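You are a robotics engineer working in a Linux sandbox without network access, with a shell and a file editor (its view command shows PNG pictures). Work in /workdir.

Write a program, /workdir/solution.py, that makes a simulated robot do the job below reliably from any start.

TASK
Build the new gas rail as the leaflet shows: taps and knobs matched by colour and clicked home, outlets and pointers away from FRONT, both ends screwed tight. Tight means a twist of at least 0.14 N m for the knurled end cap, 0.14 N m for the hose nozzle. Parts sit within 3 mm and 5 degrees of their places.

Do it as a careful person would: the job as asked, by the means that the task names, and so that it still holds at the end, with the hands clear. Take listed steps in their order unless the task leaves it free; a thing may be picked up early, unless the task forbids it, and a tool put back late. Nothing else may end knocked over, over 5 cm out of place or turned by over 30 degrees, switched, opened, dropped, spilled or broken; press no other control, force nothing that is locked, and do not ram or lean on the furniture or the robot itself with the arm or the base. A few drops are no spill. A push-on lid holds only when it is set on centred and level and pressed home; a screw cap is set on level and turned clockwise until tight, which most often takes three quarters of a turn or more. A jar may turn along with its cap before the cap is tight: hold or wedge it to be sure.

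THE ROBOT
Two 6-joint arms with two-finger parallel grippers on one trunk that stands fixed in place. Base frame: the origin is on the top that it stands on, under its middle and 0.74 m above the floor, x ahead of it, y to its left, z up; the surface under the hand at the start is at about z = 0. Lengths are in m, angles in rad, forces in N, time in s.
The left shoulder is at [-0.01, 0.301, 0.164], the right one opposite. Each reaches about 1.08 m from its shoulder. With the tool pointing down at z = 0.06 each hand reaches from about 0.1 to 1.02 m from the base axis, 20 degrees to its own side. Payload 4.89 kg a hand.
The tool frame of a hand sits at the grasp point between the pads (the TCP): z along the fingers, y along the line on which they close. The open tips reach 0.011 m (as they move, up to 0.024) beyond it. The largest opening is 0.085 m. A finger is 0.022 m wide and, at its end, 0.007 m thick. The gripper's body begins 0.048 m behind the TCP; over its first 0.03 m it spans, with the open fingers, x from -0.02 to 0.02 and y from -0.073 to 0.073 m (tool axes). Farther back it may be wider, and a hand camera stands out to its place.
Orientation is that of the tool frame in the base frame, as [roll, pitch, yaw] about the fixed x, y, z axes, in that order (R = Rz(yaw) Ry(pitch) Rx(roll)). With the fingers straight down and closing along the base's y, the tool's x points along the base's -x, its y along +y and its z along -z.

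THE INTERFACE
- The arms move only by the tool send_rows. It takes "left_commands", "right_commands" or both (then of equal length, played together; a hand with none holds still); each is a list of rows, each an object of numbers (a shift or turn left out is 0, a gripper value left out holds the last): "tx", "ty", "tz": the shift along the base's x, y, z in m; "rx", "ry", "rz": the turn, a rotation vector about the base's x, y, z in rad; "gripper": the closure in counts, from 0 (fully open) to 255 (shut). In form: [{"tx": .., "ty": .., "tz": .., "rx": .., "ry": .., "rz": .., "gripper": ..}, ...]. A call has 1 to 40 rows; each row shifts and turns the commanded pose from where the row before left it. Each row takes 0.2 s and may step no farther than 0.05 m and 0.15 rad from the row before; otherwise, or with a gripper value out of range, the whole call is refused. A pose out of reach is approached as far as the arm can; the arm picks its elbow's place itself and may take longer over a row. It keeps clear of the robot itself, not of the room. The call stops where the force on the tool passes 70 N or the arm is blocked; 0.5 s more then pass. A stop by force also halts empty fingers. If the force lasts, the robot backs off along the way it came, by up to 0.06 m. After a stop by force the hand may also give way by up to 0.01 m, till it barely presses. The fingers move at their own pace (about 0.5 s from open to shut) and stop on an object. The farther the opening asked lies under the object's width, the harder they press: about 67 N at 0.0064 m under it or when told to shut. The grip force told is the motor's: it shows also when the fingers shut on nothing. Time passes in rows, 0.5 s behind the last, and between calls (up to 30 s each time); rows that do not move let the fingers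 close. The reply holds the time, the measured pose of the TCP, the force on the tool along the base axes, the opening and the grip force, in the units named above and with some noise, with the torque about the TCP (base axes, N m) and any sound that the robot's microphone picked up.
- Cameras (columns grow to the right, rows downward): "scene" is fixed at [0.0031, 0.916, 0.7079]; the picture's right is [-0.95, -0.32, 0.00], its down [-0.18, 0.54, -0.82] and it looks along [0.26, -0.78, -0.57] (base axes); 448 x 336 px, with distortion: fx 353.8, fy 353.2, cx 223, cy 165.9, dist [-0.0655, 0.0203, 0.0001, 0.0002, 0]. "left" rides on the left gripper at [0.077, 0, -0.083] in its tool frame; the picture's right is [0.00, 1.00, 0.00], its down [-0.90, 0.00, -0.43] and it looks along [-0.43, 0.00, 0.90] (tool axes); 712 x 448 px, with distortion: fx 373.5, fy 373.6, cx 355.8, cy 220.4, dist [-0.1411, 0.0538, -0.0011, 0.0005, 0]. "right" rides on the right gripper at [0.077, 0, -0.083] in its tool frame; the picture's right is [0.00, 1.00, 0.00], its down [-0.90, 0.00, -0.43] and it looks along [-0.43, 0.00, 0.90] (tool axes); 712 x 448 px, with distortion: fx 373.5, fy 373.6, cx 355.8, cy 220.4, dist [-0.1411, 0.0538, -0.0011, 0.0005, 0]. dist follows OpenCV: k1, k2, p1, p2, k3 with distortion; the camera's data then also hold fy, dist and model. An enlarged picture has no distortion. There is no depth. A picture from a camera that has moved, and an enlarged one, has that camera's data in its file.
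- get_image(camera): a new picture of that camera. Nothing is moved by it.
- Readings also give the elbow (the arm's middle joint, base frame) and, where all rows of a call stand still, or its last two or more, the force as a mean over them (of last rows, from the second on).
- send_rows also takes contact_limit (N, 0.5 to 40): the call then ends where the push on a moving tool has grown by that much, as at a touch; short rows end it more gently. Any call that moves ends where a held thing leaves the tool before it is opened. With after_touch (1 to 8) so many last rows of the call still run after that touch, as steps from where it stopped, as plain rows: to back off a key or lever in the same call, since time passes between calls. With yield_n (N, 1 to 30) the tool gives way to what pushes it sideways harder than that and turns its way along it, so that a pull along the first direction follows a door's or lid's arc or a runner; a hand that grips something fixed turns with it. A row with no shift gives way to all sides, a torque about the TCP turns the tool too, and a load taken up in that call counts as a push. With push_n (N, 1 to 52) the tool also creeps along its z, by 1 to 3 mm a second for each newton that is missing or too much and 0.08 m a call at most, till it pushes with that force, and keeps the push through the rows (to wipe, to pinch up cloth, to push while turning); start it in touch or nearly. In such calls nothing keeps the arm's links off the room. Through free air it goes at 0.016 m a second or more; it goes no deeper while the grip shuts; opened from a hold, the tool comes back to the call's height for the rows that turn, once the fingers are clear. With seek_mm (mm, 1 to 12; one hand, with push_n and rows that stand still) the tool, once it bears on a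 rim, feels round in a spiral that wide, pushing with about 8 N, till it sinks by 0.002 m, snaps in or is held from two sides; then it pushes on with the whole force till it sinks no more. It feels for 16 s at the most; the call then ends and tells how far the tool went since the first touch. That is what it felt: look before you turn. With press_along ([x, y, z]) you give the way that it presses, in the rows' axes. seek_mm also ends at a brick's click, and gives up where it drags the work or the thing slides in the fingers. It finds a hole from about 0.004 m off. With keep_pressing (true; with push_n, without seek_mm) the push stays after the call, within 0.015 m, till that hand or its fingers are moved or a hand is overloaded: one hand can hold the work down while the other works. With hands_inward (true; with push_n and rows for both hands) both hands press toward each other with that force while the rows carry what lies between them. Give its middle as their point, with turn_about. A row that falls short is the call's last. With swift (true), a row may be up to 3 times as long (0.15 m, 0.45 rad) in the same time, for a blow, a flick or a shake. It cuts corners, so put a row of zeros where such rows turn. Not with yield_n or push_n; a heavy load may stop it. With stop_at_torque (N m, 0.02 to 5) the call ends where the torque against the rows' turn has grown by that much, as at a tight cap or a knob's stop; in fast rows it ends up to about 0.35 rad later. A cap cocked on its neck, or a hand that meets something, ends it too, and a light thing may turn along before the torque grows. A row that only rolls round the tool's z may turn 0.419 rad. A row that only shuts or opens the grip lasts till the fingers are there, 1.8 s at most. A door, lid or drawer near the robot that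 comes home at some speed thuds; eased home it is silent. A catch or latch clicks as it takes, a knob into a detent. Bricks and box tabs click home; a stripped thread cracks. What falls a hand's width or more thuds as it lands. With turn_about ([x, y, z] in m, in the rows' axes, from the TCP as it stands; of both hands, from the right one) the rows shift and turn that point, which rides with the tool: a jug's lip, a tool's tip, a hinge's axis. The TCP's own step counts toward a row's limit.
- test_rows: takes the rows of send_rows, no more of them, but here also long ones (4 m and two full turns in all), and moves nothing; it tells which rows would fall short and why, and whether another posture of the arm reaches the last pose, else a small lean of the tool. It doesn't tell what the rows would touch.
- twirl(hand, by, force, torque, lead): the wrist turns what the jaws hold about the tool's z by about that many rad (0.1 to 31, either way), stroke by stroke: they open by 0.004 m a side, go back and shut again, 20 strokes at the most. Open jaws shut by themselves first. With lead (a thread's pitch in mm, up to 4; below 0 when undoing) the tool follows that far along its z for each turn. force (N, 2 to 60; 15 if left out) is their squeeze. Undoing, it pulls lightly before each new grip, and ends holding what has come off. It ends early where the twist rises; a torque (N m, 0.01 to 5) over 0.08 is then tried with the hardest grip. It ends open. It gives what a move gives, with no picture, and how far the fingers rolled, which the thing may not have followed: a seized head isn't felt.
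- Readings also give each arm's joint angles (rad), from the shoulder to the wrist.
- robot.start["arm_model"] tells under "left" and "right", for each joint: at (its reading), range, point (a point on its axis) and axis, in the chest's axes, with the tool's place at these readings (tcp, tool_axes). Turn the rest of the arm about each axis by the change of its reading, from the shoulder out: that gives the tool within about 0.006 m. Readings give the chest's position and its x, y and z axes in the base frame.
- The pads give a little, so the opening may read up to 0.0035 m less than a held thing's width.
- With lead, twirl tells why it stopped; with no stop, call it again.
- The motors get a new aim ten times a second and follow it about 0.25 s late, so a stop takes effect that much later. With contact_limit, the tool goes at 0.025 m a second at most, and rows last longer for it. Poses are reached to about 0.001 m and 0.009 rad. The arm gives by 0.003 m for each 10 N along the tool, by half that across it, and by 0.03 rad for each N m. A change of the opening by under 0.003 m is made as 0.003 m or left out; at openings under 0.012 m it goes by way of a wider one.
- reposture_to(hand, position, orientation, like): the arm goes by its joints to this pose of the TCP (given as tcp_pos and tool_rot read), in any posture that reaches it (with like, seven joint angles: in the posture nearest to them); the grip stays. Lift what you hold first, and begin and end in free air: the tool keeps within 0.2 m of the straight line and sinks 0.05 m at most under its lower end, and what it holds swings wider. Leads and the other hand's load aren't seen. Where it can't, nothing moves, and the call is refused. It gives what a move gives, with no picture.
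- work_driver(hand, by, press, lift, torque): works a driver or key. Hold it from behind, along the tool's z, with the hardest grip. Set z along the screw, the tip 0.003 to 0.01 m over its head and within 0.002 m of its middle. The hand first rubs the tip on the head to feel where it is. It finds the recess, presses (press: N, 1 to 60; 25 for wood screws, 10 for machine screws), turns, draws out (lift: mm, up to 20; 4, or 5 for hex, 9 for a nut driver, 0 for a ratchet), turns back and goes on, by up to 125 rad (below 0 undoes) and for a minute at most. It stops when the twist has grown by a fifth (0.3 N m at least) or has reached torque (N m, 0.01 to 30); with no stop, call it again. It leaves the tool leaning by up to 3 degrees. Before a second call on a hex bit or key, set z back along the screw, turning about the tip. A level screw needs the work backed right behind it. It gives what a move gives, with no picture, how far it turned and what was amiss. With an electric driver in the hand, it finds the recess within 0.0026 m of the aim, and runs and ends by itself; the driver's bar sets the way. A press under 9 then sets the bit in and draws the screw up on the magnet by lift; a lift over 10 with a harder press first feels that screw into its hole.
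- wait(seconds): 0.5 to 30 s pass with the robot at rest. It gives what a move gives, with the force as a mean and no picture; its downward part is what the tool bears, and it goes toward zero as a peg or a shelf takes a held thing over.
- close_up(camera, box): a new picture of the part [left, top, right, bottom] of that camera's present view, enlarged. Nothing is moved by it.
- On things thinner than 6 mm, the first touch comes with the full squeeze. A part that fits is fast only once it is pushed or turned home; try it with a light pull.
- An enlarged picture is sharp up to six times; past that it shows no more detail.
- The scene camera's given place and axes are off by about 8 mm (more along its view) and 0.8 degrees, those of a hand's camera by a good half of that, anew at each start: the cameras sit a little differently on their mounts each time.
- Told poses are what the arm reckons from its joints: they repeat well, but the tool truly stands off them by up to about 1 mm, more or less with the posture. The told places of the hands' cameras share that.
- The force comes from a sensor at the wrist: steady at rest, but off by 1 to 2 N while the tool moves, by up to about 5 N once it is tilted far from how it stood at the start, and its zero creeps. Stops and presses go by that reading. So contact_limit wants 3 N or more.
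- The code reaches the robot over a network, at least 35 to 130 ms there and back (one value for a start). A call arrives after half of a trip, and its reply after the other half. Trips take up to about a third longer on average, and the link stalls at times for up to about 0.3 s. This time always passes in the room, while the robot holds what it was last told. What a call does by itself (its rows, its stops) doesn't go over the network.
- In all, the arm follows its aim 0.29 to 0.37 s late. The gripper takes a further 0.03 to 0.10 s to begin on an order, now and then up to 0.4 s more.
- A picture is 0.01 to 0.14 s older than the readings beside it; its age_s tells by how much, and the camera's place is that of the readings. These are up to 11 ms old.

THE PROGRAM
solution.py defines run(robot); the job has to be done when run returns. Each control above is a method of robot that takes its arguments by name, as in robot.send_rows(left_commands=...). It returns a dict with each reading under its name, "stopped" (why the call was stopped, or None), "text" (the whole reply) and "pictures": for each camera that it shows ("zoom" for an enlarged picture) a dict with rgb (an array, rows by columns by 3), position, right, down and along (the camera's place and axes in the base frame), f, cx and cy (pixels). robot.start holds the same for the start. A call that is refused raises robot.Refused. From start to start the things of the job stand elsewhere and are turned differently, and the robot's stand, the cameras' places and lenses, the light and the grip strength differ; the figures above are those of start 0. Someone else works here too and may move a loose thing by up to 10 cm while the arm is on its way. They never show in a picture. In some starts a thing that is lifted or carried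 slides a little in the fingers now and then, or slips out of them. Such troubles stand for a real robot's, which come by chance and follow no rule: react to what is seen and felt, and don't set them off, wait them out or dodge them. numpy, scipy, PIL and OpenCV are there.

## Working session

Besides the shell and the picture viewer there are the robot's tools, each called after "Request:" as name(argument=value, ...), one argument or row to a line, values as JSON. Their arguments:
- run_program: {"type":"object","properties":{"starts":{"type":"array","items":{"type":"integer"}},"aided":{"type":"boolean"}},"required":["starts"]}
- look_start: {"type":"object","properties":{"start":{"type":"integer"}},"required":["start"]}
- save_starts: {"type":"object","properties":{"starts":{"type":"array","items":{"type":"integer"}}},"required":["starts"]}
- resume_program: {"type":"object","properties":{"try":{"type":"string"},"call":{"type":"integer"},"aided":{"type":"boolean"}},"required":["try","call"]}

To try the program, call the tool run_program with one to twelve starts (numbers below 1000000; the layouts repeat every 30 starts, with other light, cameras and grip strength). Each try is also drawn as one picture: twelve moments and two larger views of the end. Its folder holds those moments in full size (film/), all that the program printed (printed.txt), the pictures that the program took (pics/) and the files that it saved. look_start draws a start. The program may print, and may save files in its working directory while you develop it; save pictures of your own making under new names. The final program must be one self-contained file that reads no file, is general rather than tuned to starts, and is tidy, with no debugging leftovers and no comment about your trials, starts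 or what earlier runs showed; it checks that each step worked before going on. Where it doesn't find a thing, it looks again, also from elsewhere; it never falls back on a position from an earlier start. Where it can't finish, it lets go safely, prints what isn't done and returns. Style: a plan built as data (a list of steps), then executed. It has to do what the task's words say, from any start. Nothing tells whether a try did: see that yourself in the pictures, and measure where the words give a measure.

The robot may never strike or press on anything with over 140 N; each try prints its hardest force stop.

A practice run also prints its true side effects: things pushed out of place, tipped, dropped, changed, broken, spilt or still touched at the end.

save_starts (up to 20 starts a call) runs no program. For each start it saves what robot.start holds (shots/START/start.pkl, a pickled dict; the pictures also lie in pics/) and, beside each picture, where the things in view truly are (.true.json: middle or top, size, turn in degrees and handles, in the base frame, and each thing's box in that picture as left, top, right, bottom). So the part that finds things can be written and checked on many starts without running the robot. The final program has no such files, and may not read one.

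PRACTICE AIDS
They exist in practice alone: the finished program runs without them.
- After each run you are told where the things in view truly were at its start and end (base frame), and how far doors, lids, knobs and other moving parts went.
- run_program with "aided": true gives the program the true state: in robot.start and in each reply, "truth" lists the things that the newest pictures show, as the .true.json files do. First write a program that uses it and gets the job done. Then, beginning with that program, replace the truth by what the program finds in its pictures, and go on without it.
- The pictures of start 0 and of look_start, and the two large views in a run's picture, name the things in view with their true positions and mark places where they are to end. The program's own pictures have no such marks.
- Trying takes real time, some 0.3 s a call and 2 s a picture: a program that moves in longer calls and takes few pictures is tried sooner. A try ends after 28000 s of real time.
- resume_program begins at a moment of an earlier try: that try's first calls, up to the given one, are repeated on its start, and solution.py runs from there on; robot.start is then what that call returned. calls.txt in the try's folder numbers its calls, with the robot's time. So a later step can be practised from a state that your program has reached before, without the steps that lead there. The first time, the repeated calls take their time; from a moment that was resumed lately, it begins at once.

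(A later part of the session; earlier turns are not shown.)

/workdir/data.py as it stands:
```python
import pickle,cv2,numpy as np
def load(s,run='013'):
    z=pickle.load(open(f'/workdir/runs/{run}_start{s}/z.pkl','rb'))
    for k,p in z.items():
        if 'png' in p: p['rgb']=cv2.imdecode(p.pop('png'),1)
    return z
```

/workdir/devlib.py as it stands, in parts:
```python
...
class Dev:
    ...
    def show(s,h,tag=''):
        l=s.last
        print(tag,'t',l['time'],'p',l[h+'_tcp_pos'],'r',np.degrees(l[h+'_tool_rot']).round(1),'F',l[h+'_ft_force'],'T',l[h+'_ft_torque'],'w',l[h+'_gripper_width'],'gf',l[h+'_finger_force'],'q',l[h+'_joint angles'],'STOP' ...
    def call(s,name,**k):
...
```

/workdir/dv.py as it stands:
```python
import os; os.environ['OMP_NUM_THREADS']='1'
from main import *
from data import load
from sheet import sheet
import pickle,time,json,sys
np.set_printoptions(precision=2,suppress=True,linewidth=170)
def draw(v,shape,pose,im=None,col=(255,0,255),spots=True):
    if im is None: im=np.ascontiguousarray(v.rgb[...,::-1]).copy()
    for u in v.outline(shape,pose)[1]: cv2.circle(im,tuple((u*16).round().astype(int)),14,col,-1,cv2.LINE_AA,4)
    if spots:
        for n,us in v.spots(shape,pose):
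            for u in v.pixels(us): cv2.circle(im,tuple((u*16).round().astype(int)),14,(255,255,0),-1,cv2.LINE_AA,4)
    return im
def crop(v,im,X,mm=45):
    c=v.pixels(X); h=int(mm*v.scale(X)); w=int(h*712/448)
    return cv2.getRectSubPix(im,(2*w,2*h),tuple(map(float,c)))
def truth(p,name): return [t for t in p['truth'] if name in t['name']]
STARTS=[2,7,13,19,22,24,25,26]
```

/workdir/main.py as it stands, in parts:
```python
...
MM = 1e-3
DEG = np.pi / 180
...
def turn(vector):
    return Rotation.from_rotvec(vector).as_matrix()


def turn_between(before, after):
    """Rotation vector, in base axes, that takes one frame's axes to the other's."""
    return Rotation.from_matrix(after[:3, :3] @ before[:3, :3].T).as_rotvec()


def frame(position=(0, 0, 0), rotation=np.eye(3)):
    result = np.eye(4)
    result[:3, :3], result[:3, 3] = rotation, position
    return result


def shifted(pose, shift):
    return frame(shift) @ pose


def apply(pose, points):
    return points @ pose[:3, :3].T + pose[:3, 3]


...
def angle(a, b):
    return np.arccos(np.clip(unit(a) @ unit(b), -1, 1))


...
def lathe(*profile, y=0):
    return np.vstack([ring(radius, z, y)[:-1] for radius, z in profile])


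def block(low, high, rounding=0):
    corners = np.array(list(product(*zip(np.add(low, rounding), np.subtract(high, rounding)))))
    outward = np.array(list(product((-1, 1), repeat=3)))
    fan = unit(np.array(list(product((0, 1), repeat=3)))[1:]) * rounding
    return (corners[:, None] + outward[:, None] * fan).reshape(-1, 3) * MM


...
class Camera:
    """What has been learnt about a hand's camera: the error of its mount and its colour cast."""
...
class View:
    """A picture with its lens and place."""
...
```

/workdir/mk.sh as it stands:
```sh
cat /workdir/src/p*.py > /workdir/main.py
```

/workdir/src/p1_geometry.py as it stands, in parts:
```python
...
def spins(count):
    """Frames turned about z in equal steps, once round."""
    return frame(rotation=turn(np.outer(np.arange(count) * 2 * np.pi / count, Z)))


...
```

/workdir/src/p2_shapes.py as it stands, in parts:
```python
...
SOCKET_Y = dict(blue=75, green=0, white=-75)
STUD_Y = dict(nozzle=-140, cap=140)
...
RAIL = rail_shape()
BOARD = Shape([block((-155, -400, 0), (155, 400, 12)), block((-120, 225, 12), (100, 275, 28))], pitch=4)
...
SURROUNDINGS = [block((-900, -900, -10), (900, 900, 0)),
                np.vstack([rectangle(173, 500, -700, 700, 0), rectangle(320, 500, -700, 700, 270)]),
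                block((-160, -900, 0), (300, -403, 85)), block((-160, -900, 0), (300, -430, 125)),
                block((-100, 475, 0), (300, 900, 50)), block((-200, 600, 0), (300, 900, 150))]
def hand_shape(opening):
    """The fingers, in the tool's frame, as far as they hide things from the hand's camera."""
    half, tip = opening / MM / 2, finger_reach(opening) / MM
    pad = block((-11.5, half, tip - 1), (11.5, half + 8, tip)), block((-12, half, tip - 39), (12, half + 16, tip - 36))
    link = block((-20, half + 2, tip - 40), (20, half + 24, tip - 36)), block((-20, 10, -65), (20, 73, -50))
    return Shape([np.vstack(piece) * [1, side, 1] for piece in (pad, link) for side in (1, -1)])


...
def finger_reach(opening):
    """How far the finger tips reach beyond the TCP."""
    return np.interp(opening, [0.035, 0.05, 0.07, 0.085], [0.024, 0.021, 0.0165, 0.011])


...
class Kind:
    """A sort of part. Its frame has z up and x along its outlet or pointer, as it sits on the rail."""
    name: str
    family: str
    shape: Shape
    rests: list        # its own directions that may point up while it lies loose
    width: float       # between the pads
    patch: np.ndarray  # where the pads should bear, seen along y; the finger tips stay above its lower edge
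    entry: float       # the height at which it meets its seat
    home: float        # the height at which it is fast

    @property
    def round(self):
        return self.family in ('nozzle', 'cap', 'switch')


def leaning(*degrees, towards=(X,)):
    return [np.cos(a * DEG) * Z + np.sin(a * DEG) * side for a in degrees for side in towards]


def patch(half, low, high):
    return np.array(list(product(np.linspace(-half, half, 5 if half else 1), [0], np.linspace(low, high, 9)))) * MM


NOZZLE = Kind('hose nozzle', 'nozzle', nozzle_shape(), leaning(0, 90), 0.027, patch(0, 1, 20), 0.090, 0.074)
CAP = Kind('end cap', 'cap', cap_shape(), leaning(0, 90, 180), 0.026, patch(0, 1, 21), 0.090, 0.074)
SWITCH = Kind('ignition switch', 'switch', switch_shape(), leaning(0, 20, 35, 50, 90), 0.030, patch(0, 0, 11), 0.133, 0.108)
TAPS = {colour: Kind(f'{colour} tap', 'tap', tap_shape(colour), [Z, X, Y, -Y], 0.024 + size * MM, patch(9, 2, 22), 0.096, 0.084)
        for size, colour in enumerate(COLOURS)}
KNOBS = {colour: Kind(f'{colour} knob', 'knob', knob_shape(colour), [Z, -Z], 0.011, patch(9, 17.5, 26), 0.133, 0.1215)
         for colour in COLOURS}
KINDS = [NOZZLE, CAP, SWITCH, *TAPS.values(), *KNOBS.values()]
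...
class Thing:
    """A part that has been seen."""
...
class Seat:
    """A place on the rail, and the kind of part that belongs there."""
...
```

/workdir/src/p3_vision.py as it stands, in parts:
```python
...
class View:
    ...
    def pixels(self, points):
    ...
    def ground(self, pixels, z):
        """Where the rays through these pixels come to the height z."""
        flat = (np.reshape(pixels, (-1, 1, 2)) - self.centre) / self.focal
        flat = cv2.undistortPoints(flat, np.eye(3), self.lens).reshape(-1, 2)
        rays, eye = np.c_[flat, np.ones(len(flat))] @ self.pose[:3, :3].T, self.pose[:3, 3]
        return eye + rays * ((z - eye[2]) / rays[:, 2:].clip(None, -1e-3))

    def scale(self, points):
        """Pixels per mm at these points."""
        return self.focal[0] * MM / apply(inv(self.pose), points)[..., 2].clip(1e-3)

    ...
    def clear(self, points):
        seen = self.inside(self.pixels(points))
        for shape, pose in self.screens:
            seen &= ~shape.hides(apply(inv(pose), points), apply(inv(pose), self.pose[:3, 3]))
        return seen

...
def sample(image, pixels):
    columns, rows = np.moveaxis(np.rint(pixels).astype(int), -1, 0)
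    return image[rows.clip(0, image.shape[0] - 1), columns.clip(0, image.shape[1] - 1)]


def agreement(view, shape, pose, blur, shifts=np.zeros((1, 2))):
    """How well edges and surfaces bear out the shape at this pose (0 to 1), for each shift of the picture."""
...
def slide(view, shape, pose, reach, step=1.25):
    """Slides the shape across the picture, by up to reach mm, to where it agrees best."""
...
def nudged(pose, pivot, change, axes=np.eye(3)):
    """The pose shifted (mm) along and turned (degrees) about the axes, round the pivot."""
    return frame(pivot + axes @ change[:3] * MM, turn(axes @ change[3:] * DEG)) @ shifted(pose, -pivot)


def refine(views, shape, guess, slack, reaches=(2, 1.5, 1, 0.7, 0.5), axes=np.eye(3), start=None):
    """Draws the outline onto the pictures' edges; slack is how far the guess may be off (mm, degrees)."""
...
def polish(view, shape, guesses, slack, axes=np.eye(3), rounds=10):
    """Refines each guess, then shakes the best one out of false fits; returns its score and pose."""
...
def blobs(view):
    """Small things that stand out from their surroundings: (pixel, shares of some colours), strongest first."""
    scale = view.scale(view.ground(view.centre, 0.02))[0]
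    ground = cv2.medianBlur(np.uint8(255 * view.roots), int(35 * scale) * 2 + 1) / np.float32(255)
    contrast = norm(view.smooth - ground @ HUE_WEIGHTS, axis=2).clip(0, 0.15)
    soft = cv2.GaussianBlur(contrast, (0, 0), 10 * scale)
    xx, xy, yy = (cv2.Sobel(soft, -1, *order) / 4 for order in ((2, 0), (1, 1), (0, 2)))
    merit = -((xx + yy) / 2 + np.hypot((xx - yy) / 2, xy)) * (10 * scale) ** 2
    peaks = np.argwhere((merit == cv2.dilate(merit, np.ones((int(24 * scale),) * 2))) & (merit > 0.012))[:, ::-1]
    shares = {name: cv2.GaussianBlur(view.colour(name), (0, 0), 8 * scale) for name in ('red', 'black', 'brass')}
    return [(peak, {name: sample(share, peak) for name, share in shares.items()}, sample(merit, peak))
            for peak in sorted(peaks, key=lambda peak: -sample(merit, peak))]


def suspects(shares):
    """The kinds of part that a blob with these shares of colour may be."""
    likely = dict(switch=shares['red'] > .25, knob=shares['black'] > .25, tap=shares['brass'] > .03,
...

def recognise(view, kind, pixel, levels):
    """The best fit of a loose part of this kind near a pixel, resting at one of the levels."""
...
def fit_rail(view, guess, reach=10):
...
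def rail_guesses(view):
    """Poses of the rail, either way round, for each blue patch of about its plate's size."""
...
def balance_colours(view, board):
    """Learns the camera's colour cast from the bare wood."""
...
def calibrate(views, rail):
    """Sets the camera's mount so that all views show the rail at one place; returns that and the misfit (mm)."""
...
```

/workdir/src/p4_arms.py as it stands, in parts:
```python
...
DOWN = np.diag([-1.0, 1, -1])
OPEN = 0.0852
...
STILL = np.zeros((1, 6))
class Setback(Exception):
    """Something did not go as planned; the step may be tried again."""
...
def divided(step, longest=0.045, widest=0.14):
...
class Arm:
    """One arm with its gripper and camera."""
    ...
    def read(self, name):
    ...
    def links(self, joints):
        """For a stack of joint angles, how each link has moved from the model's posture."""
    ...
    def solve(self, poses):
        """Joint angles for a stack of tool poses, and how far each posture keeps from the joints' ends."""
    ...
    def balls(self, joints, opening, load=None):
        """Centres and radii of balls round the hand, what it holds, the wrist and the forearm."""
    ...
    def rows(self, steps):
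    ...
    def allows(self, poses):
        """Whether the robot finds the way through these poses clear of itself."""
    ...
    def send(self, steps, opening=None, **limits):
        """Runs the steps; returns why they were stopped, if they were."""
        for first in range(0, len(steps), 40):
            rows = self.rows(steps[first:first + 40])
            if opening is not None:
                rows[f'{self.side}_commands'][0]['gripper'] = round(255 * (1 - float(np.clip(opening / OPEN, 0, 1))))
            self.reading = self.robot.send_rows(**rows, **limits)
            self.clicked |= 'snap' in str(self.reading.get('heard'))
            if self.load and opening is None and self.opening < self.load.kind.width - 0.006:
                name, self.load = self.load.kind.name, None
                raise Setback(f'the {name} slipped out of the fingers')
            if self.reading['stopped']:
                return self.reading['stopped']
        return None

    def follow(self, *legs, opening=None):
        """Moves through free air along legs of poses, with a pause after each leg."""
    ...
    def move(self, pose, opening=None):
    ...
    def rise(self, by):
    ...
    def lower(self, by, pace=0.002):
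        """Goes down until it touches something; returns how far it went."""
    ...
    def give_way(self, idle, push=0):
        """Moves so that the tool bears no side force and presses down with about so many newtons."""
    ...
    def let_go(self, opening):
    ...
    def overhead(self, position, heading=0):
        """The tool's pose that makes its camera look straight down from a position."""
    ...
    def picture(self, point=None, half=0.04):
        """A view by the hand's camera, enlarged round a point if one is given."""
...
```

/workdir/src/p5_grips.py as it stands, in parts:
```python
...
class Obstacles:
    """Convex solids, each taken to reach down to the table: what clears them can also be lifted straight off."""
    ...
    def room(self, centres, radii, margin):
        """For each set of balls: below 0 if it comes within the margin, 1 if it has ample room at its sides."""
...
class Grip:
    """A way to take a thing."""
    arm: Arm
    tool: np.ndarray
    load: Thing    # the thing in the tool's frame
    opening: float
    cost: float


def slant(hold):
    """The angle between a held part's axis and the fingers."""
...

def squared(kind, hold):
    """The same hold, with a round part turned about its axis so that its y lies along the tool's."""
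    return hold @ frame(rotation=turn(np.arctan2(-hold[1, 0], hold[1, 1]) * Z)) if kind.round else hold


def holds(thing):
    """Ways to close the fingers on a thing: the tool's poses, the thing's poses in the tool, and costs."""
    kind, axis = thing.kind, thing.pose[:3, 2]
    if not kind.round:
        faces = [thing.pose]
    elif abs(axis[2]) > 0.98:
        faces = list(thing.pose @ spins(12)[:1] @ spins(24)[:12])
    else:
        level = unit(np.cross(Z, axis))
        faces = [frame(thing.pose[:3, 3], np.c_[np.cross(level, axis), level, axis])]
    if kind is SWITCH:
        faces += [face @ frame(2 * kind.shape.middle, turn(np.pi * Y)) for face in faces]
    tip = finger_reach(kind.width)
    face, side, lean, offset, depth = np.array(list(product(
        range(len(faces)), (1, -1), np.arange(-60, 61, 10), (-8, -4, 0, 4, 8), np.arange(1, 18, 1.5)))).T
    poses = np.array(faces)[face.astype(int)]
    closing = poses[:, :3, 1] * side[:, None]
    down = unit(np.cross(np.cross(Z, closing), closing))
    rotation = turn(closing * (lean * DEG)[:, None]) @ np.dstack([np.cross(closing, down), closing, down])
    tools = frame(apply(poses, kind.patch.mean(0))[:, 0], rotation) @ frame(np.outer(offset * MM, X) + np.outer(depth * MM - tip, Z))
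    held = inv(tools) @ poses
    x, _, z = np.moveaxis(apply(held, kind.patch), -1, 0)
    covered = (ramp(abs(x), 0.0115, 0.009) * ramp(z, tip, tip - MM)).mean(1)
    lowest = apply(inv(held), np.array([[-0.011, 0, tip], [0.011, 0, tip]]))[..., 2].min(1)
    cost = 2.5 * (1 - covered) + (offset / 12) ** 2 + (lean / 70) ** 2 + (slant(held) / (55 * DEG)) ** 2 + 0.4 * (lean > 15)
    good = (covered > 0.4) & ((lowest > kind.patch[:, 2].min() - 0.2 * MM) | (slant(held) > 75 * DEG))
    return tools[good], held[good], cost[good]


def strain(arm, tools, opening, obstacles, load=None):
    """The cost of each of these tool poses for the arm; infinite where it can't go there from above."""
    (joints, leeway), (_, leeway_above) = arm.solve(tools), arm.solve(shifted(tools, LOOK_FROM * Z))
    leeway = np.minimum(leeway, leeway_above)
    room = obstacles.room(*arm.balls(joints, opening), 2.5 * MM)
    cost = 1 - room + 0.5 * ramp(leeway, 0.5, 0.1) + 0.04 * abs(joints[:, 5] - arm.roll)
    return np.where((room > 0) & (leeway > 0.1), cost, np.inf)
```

```bash
cd /workdir && python - <<'E'
p='src/p5_grips.py'; s=open(p).read()
a=s.index('def squared'); b=s.index('def holds')
s=s[:a]+s[b:]
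s=s.replace("thing.pose @ spins(12)[:1] @ spins(24)[:12]","thing.pose @ spins(24)[:12]")
s=s.replace('''    cost = 2.5 * (1 - covered) + (offset / 12) ** 2 + (lean / 70) ** 2 + (slant(held) / (55 * DEG)) ** 2 + 0.4 * (lean > 15)
''','''    camera_low = 0.2 * (lean < -15) + 0.8 * (held[:, 0, 2] < -0.25)
    cost = 2.5 * (1 - covered) + (offset / 12) ** 2 + (lean / 70) ** 2 + (slant(held) / (55 * DEG)) ** 2 + camera_low
''')
s=s.replace('''FAN = ''','''LOOK_FROM = 0.09    # the height above a grip from which the hand looks at it
FAN = ''')
s=s.replace('''def strain(arm, tools, opening, obstacles, load=None):''','''def strain(arm, tools, opening, obstacles):''')
s+='''def grips(arms, thing, obstacles, preferred):
    """Grips that clear the obstacles, roughly best first, one for each arm and direction."""
    tools, held, costs = holds(thing)
    order, given = np.argsort(costs), set()
    for first in range(0, len(order), 300):
        batch, found = order[first:first + 300], []
        for arm, (gap, risk) in product(arms, ((0.016, 0), (0.008, 0.4))):
            opening = thing.kind.width + gap
            total = costs[batch] + strain(arm, tools[batch], opening, obstacles) + risk + 0.5 * (arm is not preferred)
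            found += [Grip(arm, tools[i], Thing(thing.kind, held[i]), opening, cost)
                      for i, cost in zip(batch, total) if cost < np.inf]
        for grip in sorted(found, key=lambda grip: grip.cost):
            direction = grip.arm.side, *grip.tool[:3, :3].round(2).flat, *grip.load.pose[:3, 2].round(2)
            if direction not in given:
                given.add(direction)
                yield grip


'''
open(p,'w').write(s)
E
cat > src/p6_job.py <<'E'
# ---------------------------------------------------------------- the job

SEARCH_SPOTS = [(0.43, 0.03), (0.43, -0.12), (0.43, 0.18), (0.33, 0.03), (0.52, 0.03)]    # in the base frame
SURVEY_SPOTS = dict(right=[(0.05, -0.22), (-0.08, -0.2)], left=[(0.05, 0.27), (0.06, 0)])    # on the board
FURTHER_SPOTS = dict(right=[(0.1, -0.35), (0.1, -0.08), (-0.05, -0.33), (-0.1, -0.05)], left=[(0.1, 0.4), (-0.06, 0.15), (0.1, 0.12)])
RELEASE_GAP = 0.012
TIGHT = 0.2    # N m, well over the 0.14 that is asked


class Job:
    """The robot at the bench, and what it knows of the work."""

    def __init__(self, robot):
        self.arms = {side: Arm(robot, side) for side in ('left', 'right')}
        self.arm = None      # the arm at work; the other one is parked
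        self.rail = self.board = None
        self.loose = []      # the parts that have been seen lying about
        self.filled = []     # the seats that have their part
        self.fastened = []
        self.taken = None    # the grip by which the held part was taken

    # ------------------------------------------------------------ moving about

    def built(self, but=None):
        return [(seat.kind.shape, seat.pose(self.rail)) for seat in self.filled if seat is not but]

    def obstacles(self, but=None):
        posts = [arm.base + lathe((78, 0), (78, 235)) for arm in self.arms.values()] + [lathe((65, 0), (65, 900))]
        if self.board is None:
            return Obstacles(posts + [block((-900, -900, 0), (900, 900, 150))], np.eye(3))
        things = [(BOARD, self.board), (RAIL, self.rail), *self.built(but)]
        things += [(thing.kind.shape, thing.pose) for thing in self.loose if thing is not but]
        solids = [apply(pose, solid) for shape, pose in things for solid in shape.solids]
        return Obstacles(posts + solids + [apply(self.board, solid) for solid in SURROUNDINGS], self.board[:3, :3])

    def route(self, goal, opening):
        """The lowest clear way to a pose: straight up, across, and straight down. None if there is none."""
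        arm, obstacles = self.arm, self.obstacles()
        for height in np.arange(0.06, 0.45, 0.02):
            ends = np.array([shifted(pose, max(0, height - pose[2, 3]) * Z) for pose in (arm.pose, goal)])
            joints, leeway = arm.solve(ends)
            length = max(norm(ends[1, :3, 3] - ends[0, :3, 3]) / 0.04, abs(joints[1] - joints[0]).max() / 0.11)
            path = np.linspace(*joints, 3 * min(int(length) + 1, 34) + 1)
            if leeway.min() > 0 and obstacles.room(*arm.balls(path, opening, arm.load), 0.012).min() > 0:
                return [ends[0], *(arm.links(path[3:-1:3])[:, -1] @ arm.tool if len(path) > 4 else []), ends[1], goal]
        return None

    def travel(self, goal, opening=None, then=()):
        """Goes to a pose if there is a way there, and on to the poses that are to follow; says whether it did."""
        arm = self.arm
        poses = self.route(goal, max(arm.opening, opening or 0))
        if poses is None or not arm.allows([*poses, *then]):
            return False
        if poses[0][2, 3] > arm.pose[2, 3] + 0.002:
            arm.move(poses[0])
        arm.follow(poses[1:-1], poses[-1:], opening=opening)
        return True

    def go_above(self, tools, height, opening=None, but=None):
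        """Goes to a height over the best of these tool poses; returns that pose."""
        costs = strain(self.arm, tools, opening or self.arm.opening + RELEASE_GAP, self.obstacles(but))
        for i in np.argsort(costs)[:12]:
            if costs[i] < np.inf and self.travel(shifted(tools[i], height * Z), opening, [tools[i]]):
                return tools[i]
        raise Setback(f'the {self.arm.side} hand has no clear way')

    def park(self, arm):
        place = frame(arm.base * [1, 0.7, 0] + [0.24, 0, 0.62], DOWN)
        if norm(arm.pose[:3, 3] - place[:3, 3]) > 0.02:
            self.arm = arm
            if not self.travel(place, OPEN):
                raise Setback(f'the {arm.side} arm cannot be parked')

    def use(self, arm):
        for other in self.arms.values():
            if other is not arm:
                self.park(other)
        self.arm = arm
        return arm

    # ------------------------------------------------------------ looking

    def look(self, point=None, half=0.04, but=None):
        """A view that knows what stands in its way: the hand, its load, the rail and the parts on it."""
        arm = self.arm
        view = arm.picture(point, half)
        view.screens = [(hand_shape(arm.opening), arm.pose), *self.built(but)]
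        if self.rail is not None and but is not RAIL:
            view.screens.append((RAIL, self.rail))
        if arm.load and but is not arm.load:
            view.screens.append((arm.load.kind.shape, arm.pose @ arm.load.pose))
        return view

    def find_rail(self):
        for x, y in SEARCH_SPOTS:
            if self.travel(self.arm.overhead(np.array([x, y, 0.47])), None if self.arm.load else OPEN):
                view = self.look(but=RAIL)
                merit, pose = max((fit_rail(view, guess, 20) for guess in rail_guesses(view)), key=itemgetter(0), default=(0, None))
                if merit > 0.35:
                    self.rail = pose
                    return view
        raise Setback('the rail is not to be seen')

    def set_up(self, side):
        """Finds the rail and the board, and calibrates this hand's camera on them."""
        arm = self.use(self.arms[side])
        views = [self.find_rail()]
        views[0].screens.append((RAIL, self.rail))
        balance_colours(views[0], self.rail)
        views[0].screens.pop()
        self.board = self.rail
        for heading, y in ((70, 0.06), (0, 0), (-70, -0.06)):
            if self.travel(self.rail @ frame([0, y, 0.22], turn(heading * DEG * Z) @ DOWN)):
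                views.append(self.look(but=RAIL))
        self.rail, misfit = calibrate(views, self.rail)
        if len(views) < 4 or misfit > 1:
            arm.camera.mount = np.zeros(6)
            raise Setback(f'the {side} camera could not be calibrated')
        views[0].screens.append((RAIL, self.rail))
        self.board = refine(views[:1], BOARD, slide(views[0], BOARD, self.rail, 20, 2.5)[1], [9, 9, .1, .1, .1, 2], (5, 4, 3, 2, 2))

    def check_rail(self):
        """Measures the rail anew from where the hand is: it stands loose and may have shifted."""
        merit, pose = fit_rail(self.look(but=RAIL), self.rail)
        if merit < 0.3:
            self.find_rail()
            raise Setback('the rail was not where it had been')
        self.rail = pose

    def levels(self, point):
        """The heights of the surfaces on which a part near this point may rest."""
        around, heights = point + 0.016 * np.array([X, Y, -X, -Y]), np.zeros(4)
        for pose, solid in ((self.board, BOARD.solids[0]), (self.board, BOARD.solids[1]), (self.rail, RAIL.solids[0])):
            heights[(abs(apply(inv(pose), around) - solid.mean(0)) < np.ptp(solid, axis=0) / 2)[:, :2].all(1)] = solid[:, 2].max()
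        return set(heights)

    def identify(self, point, kinds):
        """Takes a close look at a point; notes and returns the part that lies there, if any."""
        view = self.look(point, 0.05)
        thing = max((recognise(view, kind, view.pixels(point), self.levels(point)) for kind in kinds), key=lambda thing: thing.score)
        if thing.score < 0.22:
            return None
        twins = [other for other in self.loose if norm(other.middle - thing.middle) < 0.02]
        if any(other.score > thing.score for other in twins):
            return None
        self.loose = [other for other in self.loose if other not in twins] + [thing]
        return thing

    def scan(self, spot):
        """Looks down from over a spot of the board, and brings the list of loose parts up to date."""
        if not self.travel(self.arm.overhead(apply(self.board, np.r_[spot, 0.42])), OPEN):
            return
        view = self.look()
        found = blobs(view)

        def at(thing, pixel):
            return norm(view.pixels(thing.middle) - pixel) < 25 * view.scale(thing.middle)

        self.loose = [thing for thing in self.loose
                      if not view.clear(thing.middle[None])[0] or any(at(thing, pixel) for pixel, _ in found)]
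        for pixel, shares in found:
            point = view.ground(pixel, 0.022)[0]
            x, y, _ = apply(inv(self.board), point)
            on_bench = x < 0.175 and -0.41 < y < 0.475 and point[0] > 0.02 and view.clear(point[None])[0]
            if on_bench and suspects(shares) and not any(at(thing, pixel) and thing.score > 0.4 for thing in self.loose):
                self.identify(point, suspects(shares))

    def survey(self, side):
        self.use(self.arms[side])
        for spot in SURVEY_SPOTS[side]:
            self.scan(spot)

    def find(self, kind):
        """A loose part of this kind; looks round the bench for it if none is known."""
        sides = sorted(self.arms, key=lambda side: self.arms[side] is not self.arm)
        spots = [(side, spot) for table in (SURVEY_SPOTS, FURTHER_SPOTS) for side in sides for spot in table[side]]
        while not any(thing.kind is kind for thing in self.loose):
            if not spots:
                raise Setback(f'no {kind.name} is to be seen')
            side, spot = spots.pop(0)
            self.use(self.arms[side])
            self.scan(spot)
        return max((thing for thing in self.loose if thing.kind is kind), key=lambda thing: thing.score)

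    def look_again(self, thing):
        self.loose.remove(thing)
        seen = self.identify(thing.middle, [kind for kind in KINDS if kind.family == thing.kind.family])
        if seen is None or seen.kind is not thing.kind:
            raise Setback(f'the {thing.kind.name} is not where it was seen')
        return seen

    def check_load(self):
        """Measures how the part lies in the fingers: it can only shift along the pads and pitch between them."""
        arm, load = self.arm, self.arm.load
        shape, axes = load.kind.shape, arm.pose[:3, :3]
        expected, middle = arm.pose @ load.pose, apply(arm.pose, load.middle)
        view = self.look(middle, 0.042, but=load)
        guesses = [nudged(expected, middle, np.array([x, 0, z, 0, pitch, 0]), axes)
                   for x, z, pitch in product((-4, -2, 0, 2, 4), (-2, 0, 2, 4, 6, 8), (-16, -8, 0, 8, 16))]
        guesses.sort(key=lambda pose: agreement(view, shape, pose, 0.7)[0])
        merit, pose = polish(view, shape, [expected] + guesses[-4:], [2, 0.4, 2, 0.4, 4, 0.4], axes)
        if merit < 0.2:
            raise Setback(f'the {load.kind.name} is not seen in the fingers')
        load.pose = inv(arm.pose) @ pose

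    # ------------------------------------------------------------ taking and putting

    def seat_poses(self, seat):
        return seat.pose(self.rail) @ spins(24 if seat.kind.round else 1)

    def spare_poses(self, thing):
        """Where a part that cannot go straight to its seat may be set down: upright, or else lying handily."""
        others = [other.middle for other in self.loose if other is not thing]
        spots = [self.board @ frame([-0.1, y, 0.012]) for y in (0, 0.06, -0.06, 0.12, -0.12)]
        spot = max(spots, key=lambda spot: min([0.1] + [norm(spot[:3, 3] - other) for other in others]))
        shape = thing.kind.shape
        standing = [spot @ spins(24)] if shape.points[:, 2].min() >= 0 else []
        lying = np.array([turn(side * np.pi / 2 * Z) @ turn(side * np.pi / 2 * Y) for side in (1, -1)])
        return standing + [spot @ frame(-(shape.points @ lying[:, 2].T).min(0)[:, None] * Z, lying)]

    def choose(self, thing, seat):
        """Goes over the best grip by which the part can get to its seat, or else to a better place."""
        obstacles = self.obstacles(but=thing)
        for goals in [self.seat_poses(seat), *self.spare_poses(thing)]:
            refusals = 0
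            for grip in grips(self.arms.values(), thing, obstacles, self.arm):
                ends = goals @ inv(grip.load.pose)
                ends = ends[ends[:, 2, 2] < -np.cos(66 * DEG)]
                if len(ends) and strain(grip.arm, ends, thing.kind.width + RELEASE_GAP, obstacles).min() < np.inf:
                    self.use(grip.arm)
                    poses = self.route(shifted(grip.tool, LOOK_FROM * Z), grip.opening)
                    if poses and grip.arm.allows([*poses, grip.tool]):
                        return grip, goals
                    refusals += 1
                    if refusals > 40:
                        break
        raise Setback(f'there is no way to take the {thing.kind.name}')

    def take(self, seat):
        """Picks up a part for this seat; returns the poses to which it can be brought in that grip."""
        thing = self.find(seat.kind)
        grip, goals = self.choose(thing, seat)
        for _ in range(3):
            self.travel(shifted(grip.tool, LOOK_FROM * Z), grip.opening)
            thing = self.look_again(thing)
            grip, goals = self.choose(thing, seat)
            if norm(grip.arm.pose[:2, 3] - grip.tool[:2, 3]) < 0.025:
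                break
        arm = grip.arm
        if not self.travel(shifted(grip.tool, 0.035 * Z), grip.opening):
            raise Setback(f'there is no way to the {thing.kind.name}')
        self.loose.remove(thing)
        self.descend(grip.tool)
        arm.grip(0)
        if abs(arm.opening + 0.0005 - thing.kind.width) > 0.003:
            raise Setback(f'the fingers did not close on the {thing.kind.name}')
        arm.load, self.taken = grip.load, grip
        return goals

    def descend(self, tool):
        """Lowers the open hand to a pose below it."""
        arm, idle = self.arm, self.arm.force
        for _ in range(3):
            arm.lower(arm.pose[2, 3] - tool[2, 3], 0.005)
            if arm.pose[2, 3] < tool[2, 3] + 0.0015:
                return
            if norm(arm.force - idle) > 3:
                break
        raise Setback('the fingers met something on their way down')

    def set_down(self, tools):
        arm, kind = self.arm, self.arm.load.kind
        part = self.go_above(shifted(tools, 0.001 * Z), 0.02) @ arm.load.pose
        idle = arm.force
        arm.lower(0.024)
        arm.give_way(idle)
        arm.let_go(kind.width + RELEASE_GAP)
        self.loose.append(Thing(kind, part, 0.3))

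    def insert(self, seat):
        """Brings the held part over its seat, lines it up by sight and lowers it in."""
        arm, kind = self.arm, seat.kind
        depth = kind.entry - kind.home
        self.go_above(self.seat_poses(seat) @ inv(arm.load.pose), depth + 0.02)
        for _ in range(3):
            self.check_rail()
            self.check_load()
            tool = min(self.seat_poses(seat) @ inv(arm.load.pose), key=lambda pose: norm(turn_between(arm.pose, pose)))

            def height():
                return arm.pose[2, 3] - tool[2, 3]

            for above in (0.008, 0.003):
                arm.move(shifted(tool, (depth + above) * Z))
            idle, arm.clicked = arm.force, False
            arm.lower(height() - kind.proud + 0.001)
            if height() > depth - 0.005:
                arm.send(np.repeat(STILL, 3, 0), push_n=8, seek_mm=4, press_along=[0, 0, -1])
            for _ in range(3):
                arm.give_way(idle, 1)
                if height() < kind.proud + 0.0025:
                    arm.load = None
                    self.filled.append(seat)
                    return
                if height() < depth - 0.005:
                    arm.lower(height() - kind.proud + 0.001)
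            arm.rise(depth + 0.02 - height())
        raise Setback(f'the {kind.name} does not go onto its seat')

    def put_on(self, seat):
        for _ in range(4):
            if seat in self.filled:
                return
            goals = self.take(seat)
            if np.allclose(goals[0], seat.pose(self.rail)):
                self.insert(seat)
            else:
                self.set_down(goals @ inv(self.arm.load.pose))
        raise Setback(f'the {seat.kind.name} cannot be turned upright')

    # ------------------------------------------------------------ fastening

    def top_grips(self, seat, proud):
        """The poses in which the hand holds a seated part from straight above."""
        height = proud + seat.kind.patch[:, 2].min() + finger_reach(seat.kind.width) + 0.0025
        return seat.pose(self.rail) @ spins(24 if seat.kind.round else 2) @ frame(height * Z, DOWN)

    def examine(self, seat):
        """Lets go, looks at a seated part from above, and returns how far it stands proud of its home."""
        arm, kind = self.arm, seat.kind
        if arm.gripping:
            arm.let_go(kind.width + RELEASE_GAP)
        self.go_above(self.top_grips(seat, 0), 0.06, kind.width + RELEASE_GAP, but=seat)
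        self.check_rail()
        home = seat.pose(self.rail)
        view = self.look(apply(home, kind.shape.middle), 0.042, but=seat)
        merit, pose = polish(view, kind.shape, [shifted(home, z * MM * Z) for z in (0, 2.5, 5, 10)], [0.5, 0.5, 3, 2, 2, 6])
        if merit < 0.2:
            self.filled.remove(seat)
            self.fastened = [other for other in self.fastened if other is not seat]
            raise Setback(f'the {kind.name} is not on its seat')
        error = angle(pose[:3, 2], Z) if kind.round else norm(turn_between(home, pose))
        if error > 5 * DEG:
            raise Setback(f'the {kind.name} sits askew')
        return pose[2, 3] - home[2, 3]

    def regrip(self, seat):
        """Puts the open fingers round a seated part, from straight above."""
        proud = np.clip(self.examine(seat), 0, seat.kind.proud)
        tool = min(self.top_grips(seat, proud), key=lambda pose: norm(turn_between(self.arm.pose, pose)))
        self.arm.move(shifted(tool, 0.03 * Z))
        self.descend(tool)
        self.arm.move(tool)

    def click(self, seat):
        """Presses a seated part straight down, harder and harder, until it clicks."""
        arm = self.arm
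        if seat in self.fastened:
            return
        if not arm.clicked and (not arm.gripping or angle(arm.pose[:3, 2], -Z) > 15 * DEG):
            self.regrip(seat)
            arm.grip(0)
        idle = arm.force
        for _ in range(20):
            push = arm.force[2] - idle[2]
            if arm.clicked or push > 60:
                break
            arm.give_way(idle, push + 6)
        for _ in range(2):
            arm.give_way(idle)
        if not arm.clicked:
            raise Setback(f'the {seat.kind.name} does not click home')
        self.fastened.append(seat)

    def screw(self, seat):
        """Turns a seated part clockwise, stroke by stroke, until it resists; then tightens it with the hardest grip."""
        arm, width = self.arm, seat.kind.width
        if seat in self.fastened:
            return
        self.regrip(seat)
        lowest = self.top_grips(seat, 0)[0, 2, 3] - 0.001
        sense = np.sign(arm.axes[-1, 2])

        def twist(by, pace, sink=0, **limits):
            steps = divided(np.r_[0, 0, 0, -by * arm.pose[:3, 2]], widest=pace)
            return arm.send(np.vstack([np.r_[-sink * Z, 0, 0, 0], steps]), **limits)

        def wind_back():
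            arm.grip(width + 0.009)
            twist(2.8 - sense * arm.roll, 0.41)

        for _ in range(7):
            wind_back()
            arm.grip(width - 0.0015)
            if not twist(-5.6, 0.41, np.clip(arm.pose[2, 3] - lowest, 0, 0.0012), stop_at_torque=0.1):
                continue
            if sense * arm.roll < -1.5:
                wind_back()
            arm.grip(0)
            idle = arm.read('ft_torque')[2]
            twist(-1.2, 0.1, stop_at_torque=TIGHT)
            if abs(arm.read('ft_torque')[2]) > 0.9 * TIGHT:
                self.fastened.append(seat)
                return
        raise Setback(f'the {seat.kind.name} does not get tight')

    def inspect(self, seat):
        if abs(self.examine(seat)) > 0.003:
            self.fastened = [other for other in self.fastened if other is not seat]
            raise Setback(f'the {seat.kind.name} is not home')

    # ------------------------------------------------------------ setbacks

    def let_go_safely(self):
        """Puts a held part back where it came from, and opens the hand."""
        arm = self.arm
        if arm.load:
            self.set_down(self.taken.tool[None])
        elif arm.gripping:
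            arm.let_go(arm.opening + RELEASE_GAP)

    def recover(self):
        self.let_go_safely()
        if self.board is not None:
            x, y, _ = apply(inv(self.board), self.arm.pose[:3, 3])
            self.scan((np.clip(x + 0.05, -0.08, 0.08), np.clip(y, -0.3, 0.3)))

    def stand_clear(self, _=None):
        self.let_go_safely()
        for arm in self.arms.values():
            self.park(arm)


E
cat > src/p7_plan.py <<'E'
# ---------------------------------------------------------------- the plan

@dataclass
class Step:
    title: str
    subject: object
    actions: tuple


SCREWED = Job.put_on, Job.screw, Job.inspect
CLICKED = Job.put_on, Job.click, Job.inspect
PLAN = [
    *(Step(f'look over the bench with the {side} hand', side, (Job.set_up, Job.survey)) for side in ('right', 'left')),
    Step('screw on the hose nozzle', Seat(NOZZLE, STUD_Y['nozzle']), SCREWED),
    Step('screw on the end cap', Seat(CAP, STUD_Y['cap']), SCREWED),
    *(Step(f'click in the {colour} tap', Seat(TAPS[colour], y), CLICKED) for colour, y in SOCKET_Y.items()),
    *(Step(f'set a switch on the {colour} tap', Seat(SWITCH, y), (Job.put_on, Job.inspect)) for colour, y in SOCKET_Y.items()),
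    *(Step(f'click on the {colour} knob', Seat(KNOBS[colour], y), CLICKED) for colour, y in SOCKET_Y.items()),
]
ATTEMPTS = 7


def attempt(robot, job, actions, *subject):
    """Does the actions in turn; says whether they all went through."""
    try:
        for action in actions:
            action(job, *subject)
    except (Setback, robot.Refused) as setback:
        print(f'Setback: {setback}')
        return False
    return True


def carry_out(robot, job, step):
    for _ in range(ATTEMPTS):
        if attempt(robot, job, step.actions, step.subject):
            return True
        attempt(robot, job, [Job.recover])
    return False


def run(robot):
    job, left_to_do = Job(robot), list(PLAN)
    while left_to_do and carry_out(robot, job, left_to_do[0]):
        left_to_do.pop(0)
    attempt(robot, job, [Job.stand_clear])
    print('Not done: ' + '; '.join(step.title for step in left_to_do) if left_to_do else 'The gas rail is built.')
E
python - <<'E'
p='/workdir/src/p2_shapes.py'; s=open(p).read()
s=s.replace('''        return self.family in ('nozzle', 'cap', 'switch')
''','''        return self.family in ('nozzle', 'cap', 'switch')

    @property
    def proud(self):
        """How far above its home it rests before it is fastened."""
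        return dict(nozzle=5, cap=5, switch=0.5, tap=1, knob=1.5)[self.family] * MM
''')
open(p,'w').write(s)
p='/workdir/src/p4_arms.py'; s=open(p).read()
s=s.replace('''    @property
    def force(self):''','''    @property
    def gripping(self):
        return self.read('finger_force') > 5

    @property
    def force(self):''')
open(p,'w').write(s)
p='/workdir/src/p3_vision.py'; s=open(p).read()
s=s.replace("for name, share in shares.items()}, sample(merit, peak))","for name, share in shares.items()})")
open(p,'w').write(s)
E
sh mk.sh; python -c "import main"; wc main.py
```

```text
 1372  7890 65052 main.py
```

```bash
cd /workdir && wc -l src/*.py && python - <<'E'
p='src/p4_arms.py'; s=open(p).read()
s=s.replace('''            if opening is not None:
                rows[''','''            if opening is not None and not self.load:
                rows[''')
s=s.replace("if self.load and opening is None and self.opening","if self.load and self.opening")
open(p,'w').write(s)
p='src/p5_grips.py'; s=open(p).read()
s=s.replace('''    cost: float

''','''    cost: float
    goals: np.ndarray = None    # the poses to which the thing is to be brought

''',1)
s=s.replace("def grips(arms, thing, obstacles, preferred):","def grips(arms, thing, obstacles, preferred):")
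open(p,'w').write(s)
p='src/p6_job.py'; s=open(p).read()
s=s.replace('''                        return grip, goals
''','''                        grip.goals = goals
                        return grip
''')
s=s.replace("grip, goals = self.choose","grip = self.choose")
s=s.replace('''"""Picks up a part for this seat; returns the poses to which it can be brought in that grip."""''','''"""Picks up a part for this seat."""''')
s=s.replace('''        arm.load, self.taken = grip.load, grip
        return goals
''','''        arm.load, self.taken = grip.load, grip
''')
s=s.replace('''            goals = self.take(seat)
            if np.allclose(goals[0], seat.pose(self.rail)):
                self.insert(seat)
            else:
                self.set_down(goals @ inv(self.arm.load.pose))
''','''            if not self.arm.load:
                self.take(seat)
            if norm(self.taken.goals[0] - seat.pose(self.rail)) < 0.05:
                self.insert(seat)
            else:
                self.set_down(self.taken.goals @ inv(self.arm.load.pose))
''')
s=s.replace('"""Goes over the best grip','"""The best grip')
open(p,'w').write(s)
E
sh mk.sh
cat > t_plan.py <<'E'
import os; os.environ['OMP_NUM_THREADS']='1'
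from main import *
import pickle,time,sys,re
np.set_printoptions(precision=2,suppress=True,linewidth=170)
L={int(b.split()[0]):[(m[0].strip(),np.array(eval(m[1])),m[2],m[3]) for m in re.findall(r'([a-z \-]+) (\[[^\]]+\]) y(\S+) t(\w+)',b.split('\n')[1])] for b in open('layouts.txt').read().split('== ')[1:]}
class Fake:
    class Refused(Exception): pass
    def __init__(s,n): s.start=pickle.load(open(f'shots/{n}/start.pkl','rb'))
    def test_rows(s,**k): return {'text':'ok'}
def world(n):
    job=Job(Fake(n)); T=L[n]
    M=[t[1] for t in T if 'manifold' in t[0] or 'board' in t[0]]
    M=M[0] if M else [t[1] for t in T if 'large tap' in t[0]][0]-[-.09,.258,0]
    job.rail=job.board=frame([M[0],M[1],0]); job.arm=job.arms['left']; job.use=lambda a:setattr(job,'arm',a)
    for name,c,yaw,tilt in T:
        col=dict(small='blue',medium='green',large='white').get(name.split()[0])
        k=NOZZLE if 'nozzle' in name else CAP if 'cap' in name else SWITCH if 'switch' in name else TAPS[col] if name.endswith(' tap') else KNOBS[col] if 'knob' in name else None
        if k is None: continue
        yaw=float(yaw)*DEG; t=float(tilt)*DEG
        if k.round: R=turn(Z*(yaw+YAW0 if k is not SWITCH or t>1.4 else np.pi))@turn(Y*t)
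        else: R=turn(Z*(yaw+np.pi/2))
        mid=dict(nozzle=[0,0,24.5],cap=[0,0,11],switch=[0,0,5.5],tap=[8,0,18.5],knob=[0,0,13.5])[k.family]
        job.loose.append(Thing(k,frame(c-R@np.array(mid)*MM,R)))
    return job,M
YAW0=0
if __name__=='__main__':
  YAW0=float(sys.argv[1])*DEG
  for n in map(int,sys.argv[2:]):
    job,M=world(n); out=[]; t0=time.time()
    for st in PLAN[2:]:
        seat=st.subject; th=[t for t in job.loose if t.kind is seat.kind]
        if not th: continue
        th=th[0]
        try:
            g=job.choose(th,seat); dest='' if norm(g.goals[0]-seat.pose(job.rail))<.05 else 'UP' if len(g.goals)==24 else 'LIE'
            lean=angle(g.tool[:3,2],-Z)/DEG; sl=slant(g.load.pose)/DEG
            if lean>1 or g.cost>1.3 or dest or g.opening-th.kind.width<.01: out.append(f"{seat.kind.family}:{g.arm.side[0]} c{g.cost:.1f} l{lean:.0f} s{sl:.0f}{'v' if g.load.pose[0,2]<-.25 else ''} g{(g.opening-th.kind.width)*1e3:.0f} {dest}")
        except Setback as e: out.append('FAIL '+str(e))
        job.loose.remove(th); job.filled.append(seat)
    print(n,round(time.time()-t0),' | '.join(out),flush=True)
E
python - <<'E'
# nozzle yaw convention
import sys; sys.path.insert(0,'/workdir')
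from dv import *
cal=pickle.load(open('cal.pkl','rb'))
for s in STARTS:
    z=load(s)
    for k in z:
        if 'hov' in k and ('nozzle' in k or (s in(19,25) and 'cap' in k) or (s==2 and 'switch' in k)):
            h=k.split('_')[0]; cam=Camera(); cam.mount,cam.tint,rail=cal[s,h]; v=View(z[k],cam); n=k.split()[-1]
            T=min(truth(z[k],n),key=lambda t:norm(v.pixels(np.array(t['centre']))-v.size/2)); C=np.array(T['centre'])
            t0=time.time(); th=recognise(v,dict(nozzle=NOZZLE,cap=CAP,switch=SWITCH)[n],v.pixels(C),{0,.012})
            print(s,n,round(th.score,2),T['yaw'],T['tilt'],round(np.arctan2(th.pose[1,2],th.pose[0,2])/DEG),round(angle(th.pose[:3,2],Z)/DEG),round(time.time()-t0,1))
E
```

```text
   13 src/p0_head.py
  125 src/p1_geometry.py
  161 src/p2_shapes.py
  315 src/p3_vision.py
  180 src/p4_arms.py
   98 src/p5_grips.py
  433 src/p6_job.py
   47 src/p7_plan.py
 1372 total
2 nozzle 0.62 -33.0 90 -37 90 2.3
2 switch 0.83 -107.0 0 -131 0 3.7
2 switch 0.85 86.0 0 -125 0 4.0
2 switch 0.69 95.0 90 5 90 3.8
7 nozzle 0.48 95.0 90 85 90 2.1
13 nozzle 0.67 113.0 89 24 90 2.2
19 cap 0.38 6.0 87 96 88 1.7
19 nozzle 0.58 121.0 90 121 89 2.2
22 nozzle 0.56 180.0 90 128 89 2.4
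24 nozzle 0.7 10.0 90 11 91 2.3
25 cap 0.35 -3.0 87 86 91 1.9
25 nozzle 0.6 -174.0 90 -173 89 2.3
26 nozzle 0.62 -168.0 90 -155 90 2.5
```

```bash
cd /workdir && (python t_plan.py 0 $(seq 0 14) > /tmp/a.txt 2>&1 & python t_plan.py 0 $(seq 15 29) > /tmp/b.txt 2>&1; wait); cat /tmp/a.txt /tmp/b.txt
```

```text
Traceback (most recent call last):
  File "/workdir/t_plan.py", line 35, in <module>
    g=job.choose(th,seat); dest='' if norm(g.goals[0]-seat.pose(job.rail))<.05 else 'UP' if len(g.goals)==24 else 'LIE'
  File "/workdir/main.py", line 1119, in choose
    for grip in grips(self.arms.values(), thing, obstacles, self.arm):
                ~~~~~^^^^^^^^^^^^^^^^^^^^^^^^^^^^^^^^^^^^^^^^^^^^^^^^
  File "/workdir/main.py", line 878, in grips
    tools, held, costs = holds(thing)
                         ~~~~~^^^^^^^
  File "/workdir/main.py", line 856, in holds
    tools = frame(apply(poses, kind.patch.mean(0))[:, 0], rotation) @ frame(np.outer(offset * MM, X) + np.outer(depth * MM - tip, Z))
                  ~~~~~^^^^^^^^^^^^^^^^^^^^^^^^^^^
  File "/workdir/main.py", line 47, in apply
    return points @ np.swapaxes(pose[..., :3, :3], -1, -2) + (pose[:3, 3] if pose.ndim == 2 else pose[:, None, :3, 3])
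           ~~~~~~~~~~~~~~~~~~~~~~~~~~~~~~~~~~~~~~~~~~~~~~~~^~~~~~~~~~~~~~~~~~~~~~~~~~~~~~~~~~~~~~~~~~~~~~~~~~~~~~~~~~~
numpy._core._exceptions._ArrayMemoryError: Unable to allocate 7.83 GiB for an array with shape (18720, 18720, 3) and data type float64
Traceback (most recent call last):
  File "/workdir/t_plan.py", line 35, in <module>
    g=job.choose(th,seat); dest='' if norm(g.goals[0]-seat.pose(job.rail))<.05 else 'UP' if len(g.goals)==24 else 'LIE'
  File "/workdir/main.py", line 1119, in choose
    for grip in grips(self.arms.values(), thing, obstacles, self.arm):
                ~~~~~^^^^^^^^^^^^^^^^^^^^^^^^^^^^^^^^^^^^^^^^^^^^^^^^
  File "/workdir/main.py", line 878, in grips
    tools, held, costs = holds(thing)
                         ~~~~~^^^^^^^
  File "/workdir/main.py", line 856, in holds
    tools = frame(apply(poses, kind.patch.mean(0))[:, 0], rotation) @ frame(np.outer(offset * MM, X) + np.outer(depth * MM - tip, Z))
                  ~~~~~^^^^^^^^^^^^^^^^^^^^^^^^^^^
  File "/workdir/main.py", line 47, in apply
    return points @ np.swapaxes(pose[..., :3, :3], -1, -2) + (pose[:3, 3] if pose.ndim == 2 else pose[:, None, :3, 3])
           ~~~~~~~~~~~~~~~~~~~~~~~~~~~~~~~~~~~~~~~~~~~~~~~~^~~~~~~~~~~~~~~~~~~~~~~~~~~~~~~~~~~~~~~~~~~~~~~~~~~~~~~~~~~
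numpy._core._exceptions._ArrayMemoryError: Unable to allocate 7.83 GiB for an array with shape (18720, 18720, 3) and data type float64
```

```bash
cd /workdir && sed -i 's/apply(poses, kind.patch.mean(0))\[:, 0\]/apply(poses, kind.patch).mean(1)/' src/p5_grips.py && sh mk.sh && (python t_plan.py 0 $(seq 0 14) > /tmp/a.txt 2>&1 & python t_plan.py 0 $(seq 15 29) > /tmp/b.txt 2>&1; wait); cat /tmp/a.txt /tmp/b.txt
```

```text
0 3 nozzle:l c2.9 l0 s90 g16 LIE
1 2 nozzle:l c2.8 l30 s60v g16 
2 4 nozzle:l c2.5 l30 s60 g16  | switch:r c3.0 l0 s90 g16 LIE
3 2 nozzle:l c3.9 l30 s60 g8 
4 4 nozzle:l c2.6 l30 s60 g16  | switch:l c1.2 l10 s10 g16 
5 2 nozzle:l c2.5 l30 s60 g16  | switch:l c1.4 l10 s23 g16 
6 2 nozzle:l c2.3 l30 s60 g16  | cap:l c0.8 l10 s10 g16 
7 2 nozzle:l c2.5 l50 s40 g16 
8 2 nozzle:l c2.7 l30 s60v g16 
9 2 nozzle:r c4.1 l30 s60v g16 
10 2 nozzle:r c3.3 l30 s60v g16  | cap:l c1.3 l10 s10 g16 
11 2 nozzle:l c2.2 l30 s60 g16  | cap:l c0.9 l10 s10 g16 
12 2 nozzle:l c2.1 l30 s60 g16 
13 3 nozzle:l c2.7 l10 s79 g16 LIE | cap:r c1.0 l10 s10 g16 
14 2 nozzle:l c2.4 l50 s40 g16 
15 2 nozzle:l c2.5 l30 s60 g16 
16 2 nozzle:r c2.6 l30 s60 g16 
17 2 nozzle:l c2.2 l30 s60 g16 
18 3 nozzle:l c2.5 l10 s79 g16 LIE
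19 3 nozzle:l c2.8 l30 s60 g16  | cap:l c4.5 l10 s77 g8 LIE
20 2 nozzle:l c2.7 l30 s55v g16  | switch:l c0.7 l10 s10 g16  | switch:l c1.6 l20 s23 g16 
21 4 FAIL there is no way to take the hose nozzle
22 3 nozzle:l c3.0 l10 s80 g16 LIE | switch:l c1.7 l10 s16 g16 
23 2 nozzle:l c2.4 l30 s60 g16 
24 2 nozzle:l c2.7 l30 s60v g16 
25 4 nozzle:l c2.2 l10 s80 g16 LIE | FAIL there is no way to take the end cap
26 2 nozzle:l c3.6 l30 s60v g16  | cap:l c0.8 l10 s10 g16 
Traceback (most recent call last):
  File "/workdir/t_plan.py", line 29, in <module>
    job,M=world(n); out=[]; t0=time.time()
          ~~~~~^^^
  File "/workdir/t_plan.py", line 13, in world
    M=M[0] if M else [t[1] for t in T if 'large tap' in t[0]][0]-[-.09,.258,0]
                     ~~~~~~~~~~~~~~~~~~~~~~~~~~~~~~~~~~~~~~~~^^^
IndexError: list index out of range
```

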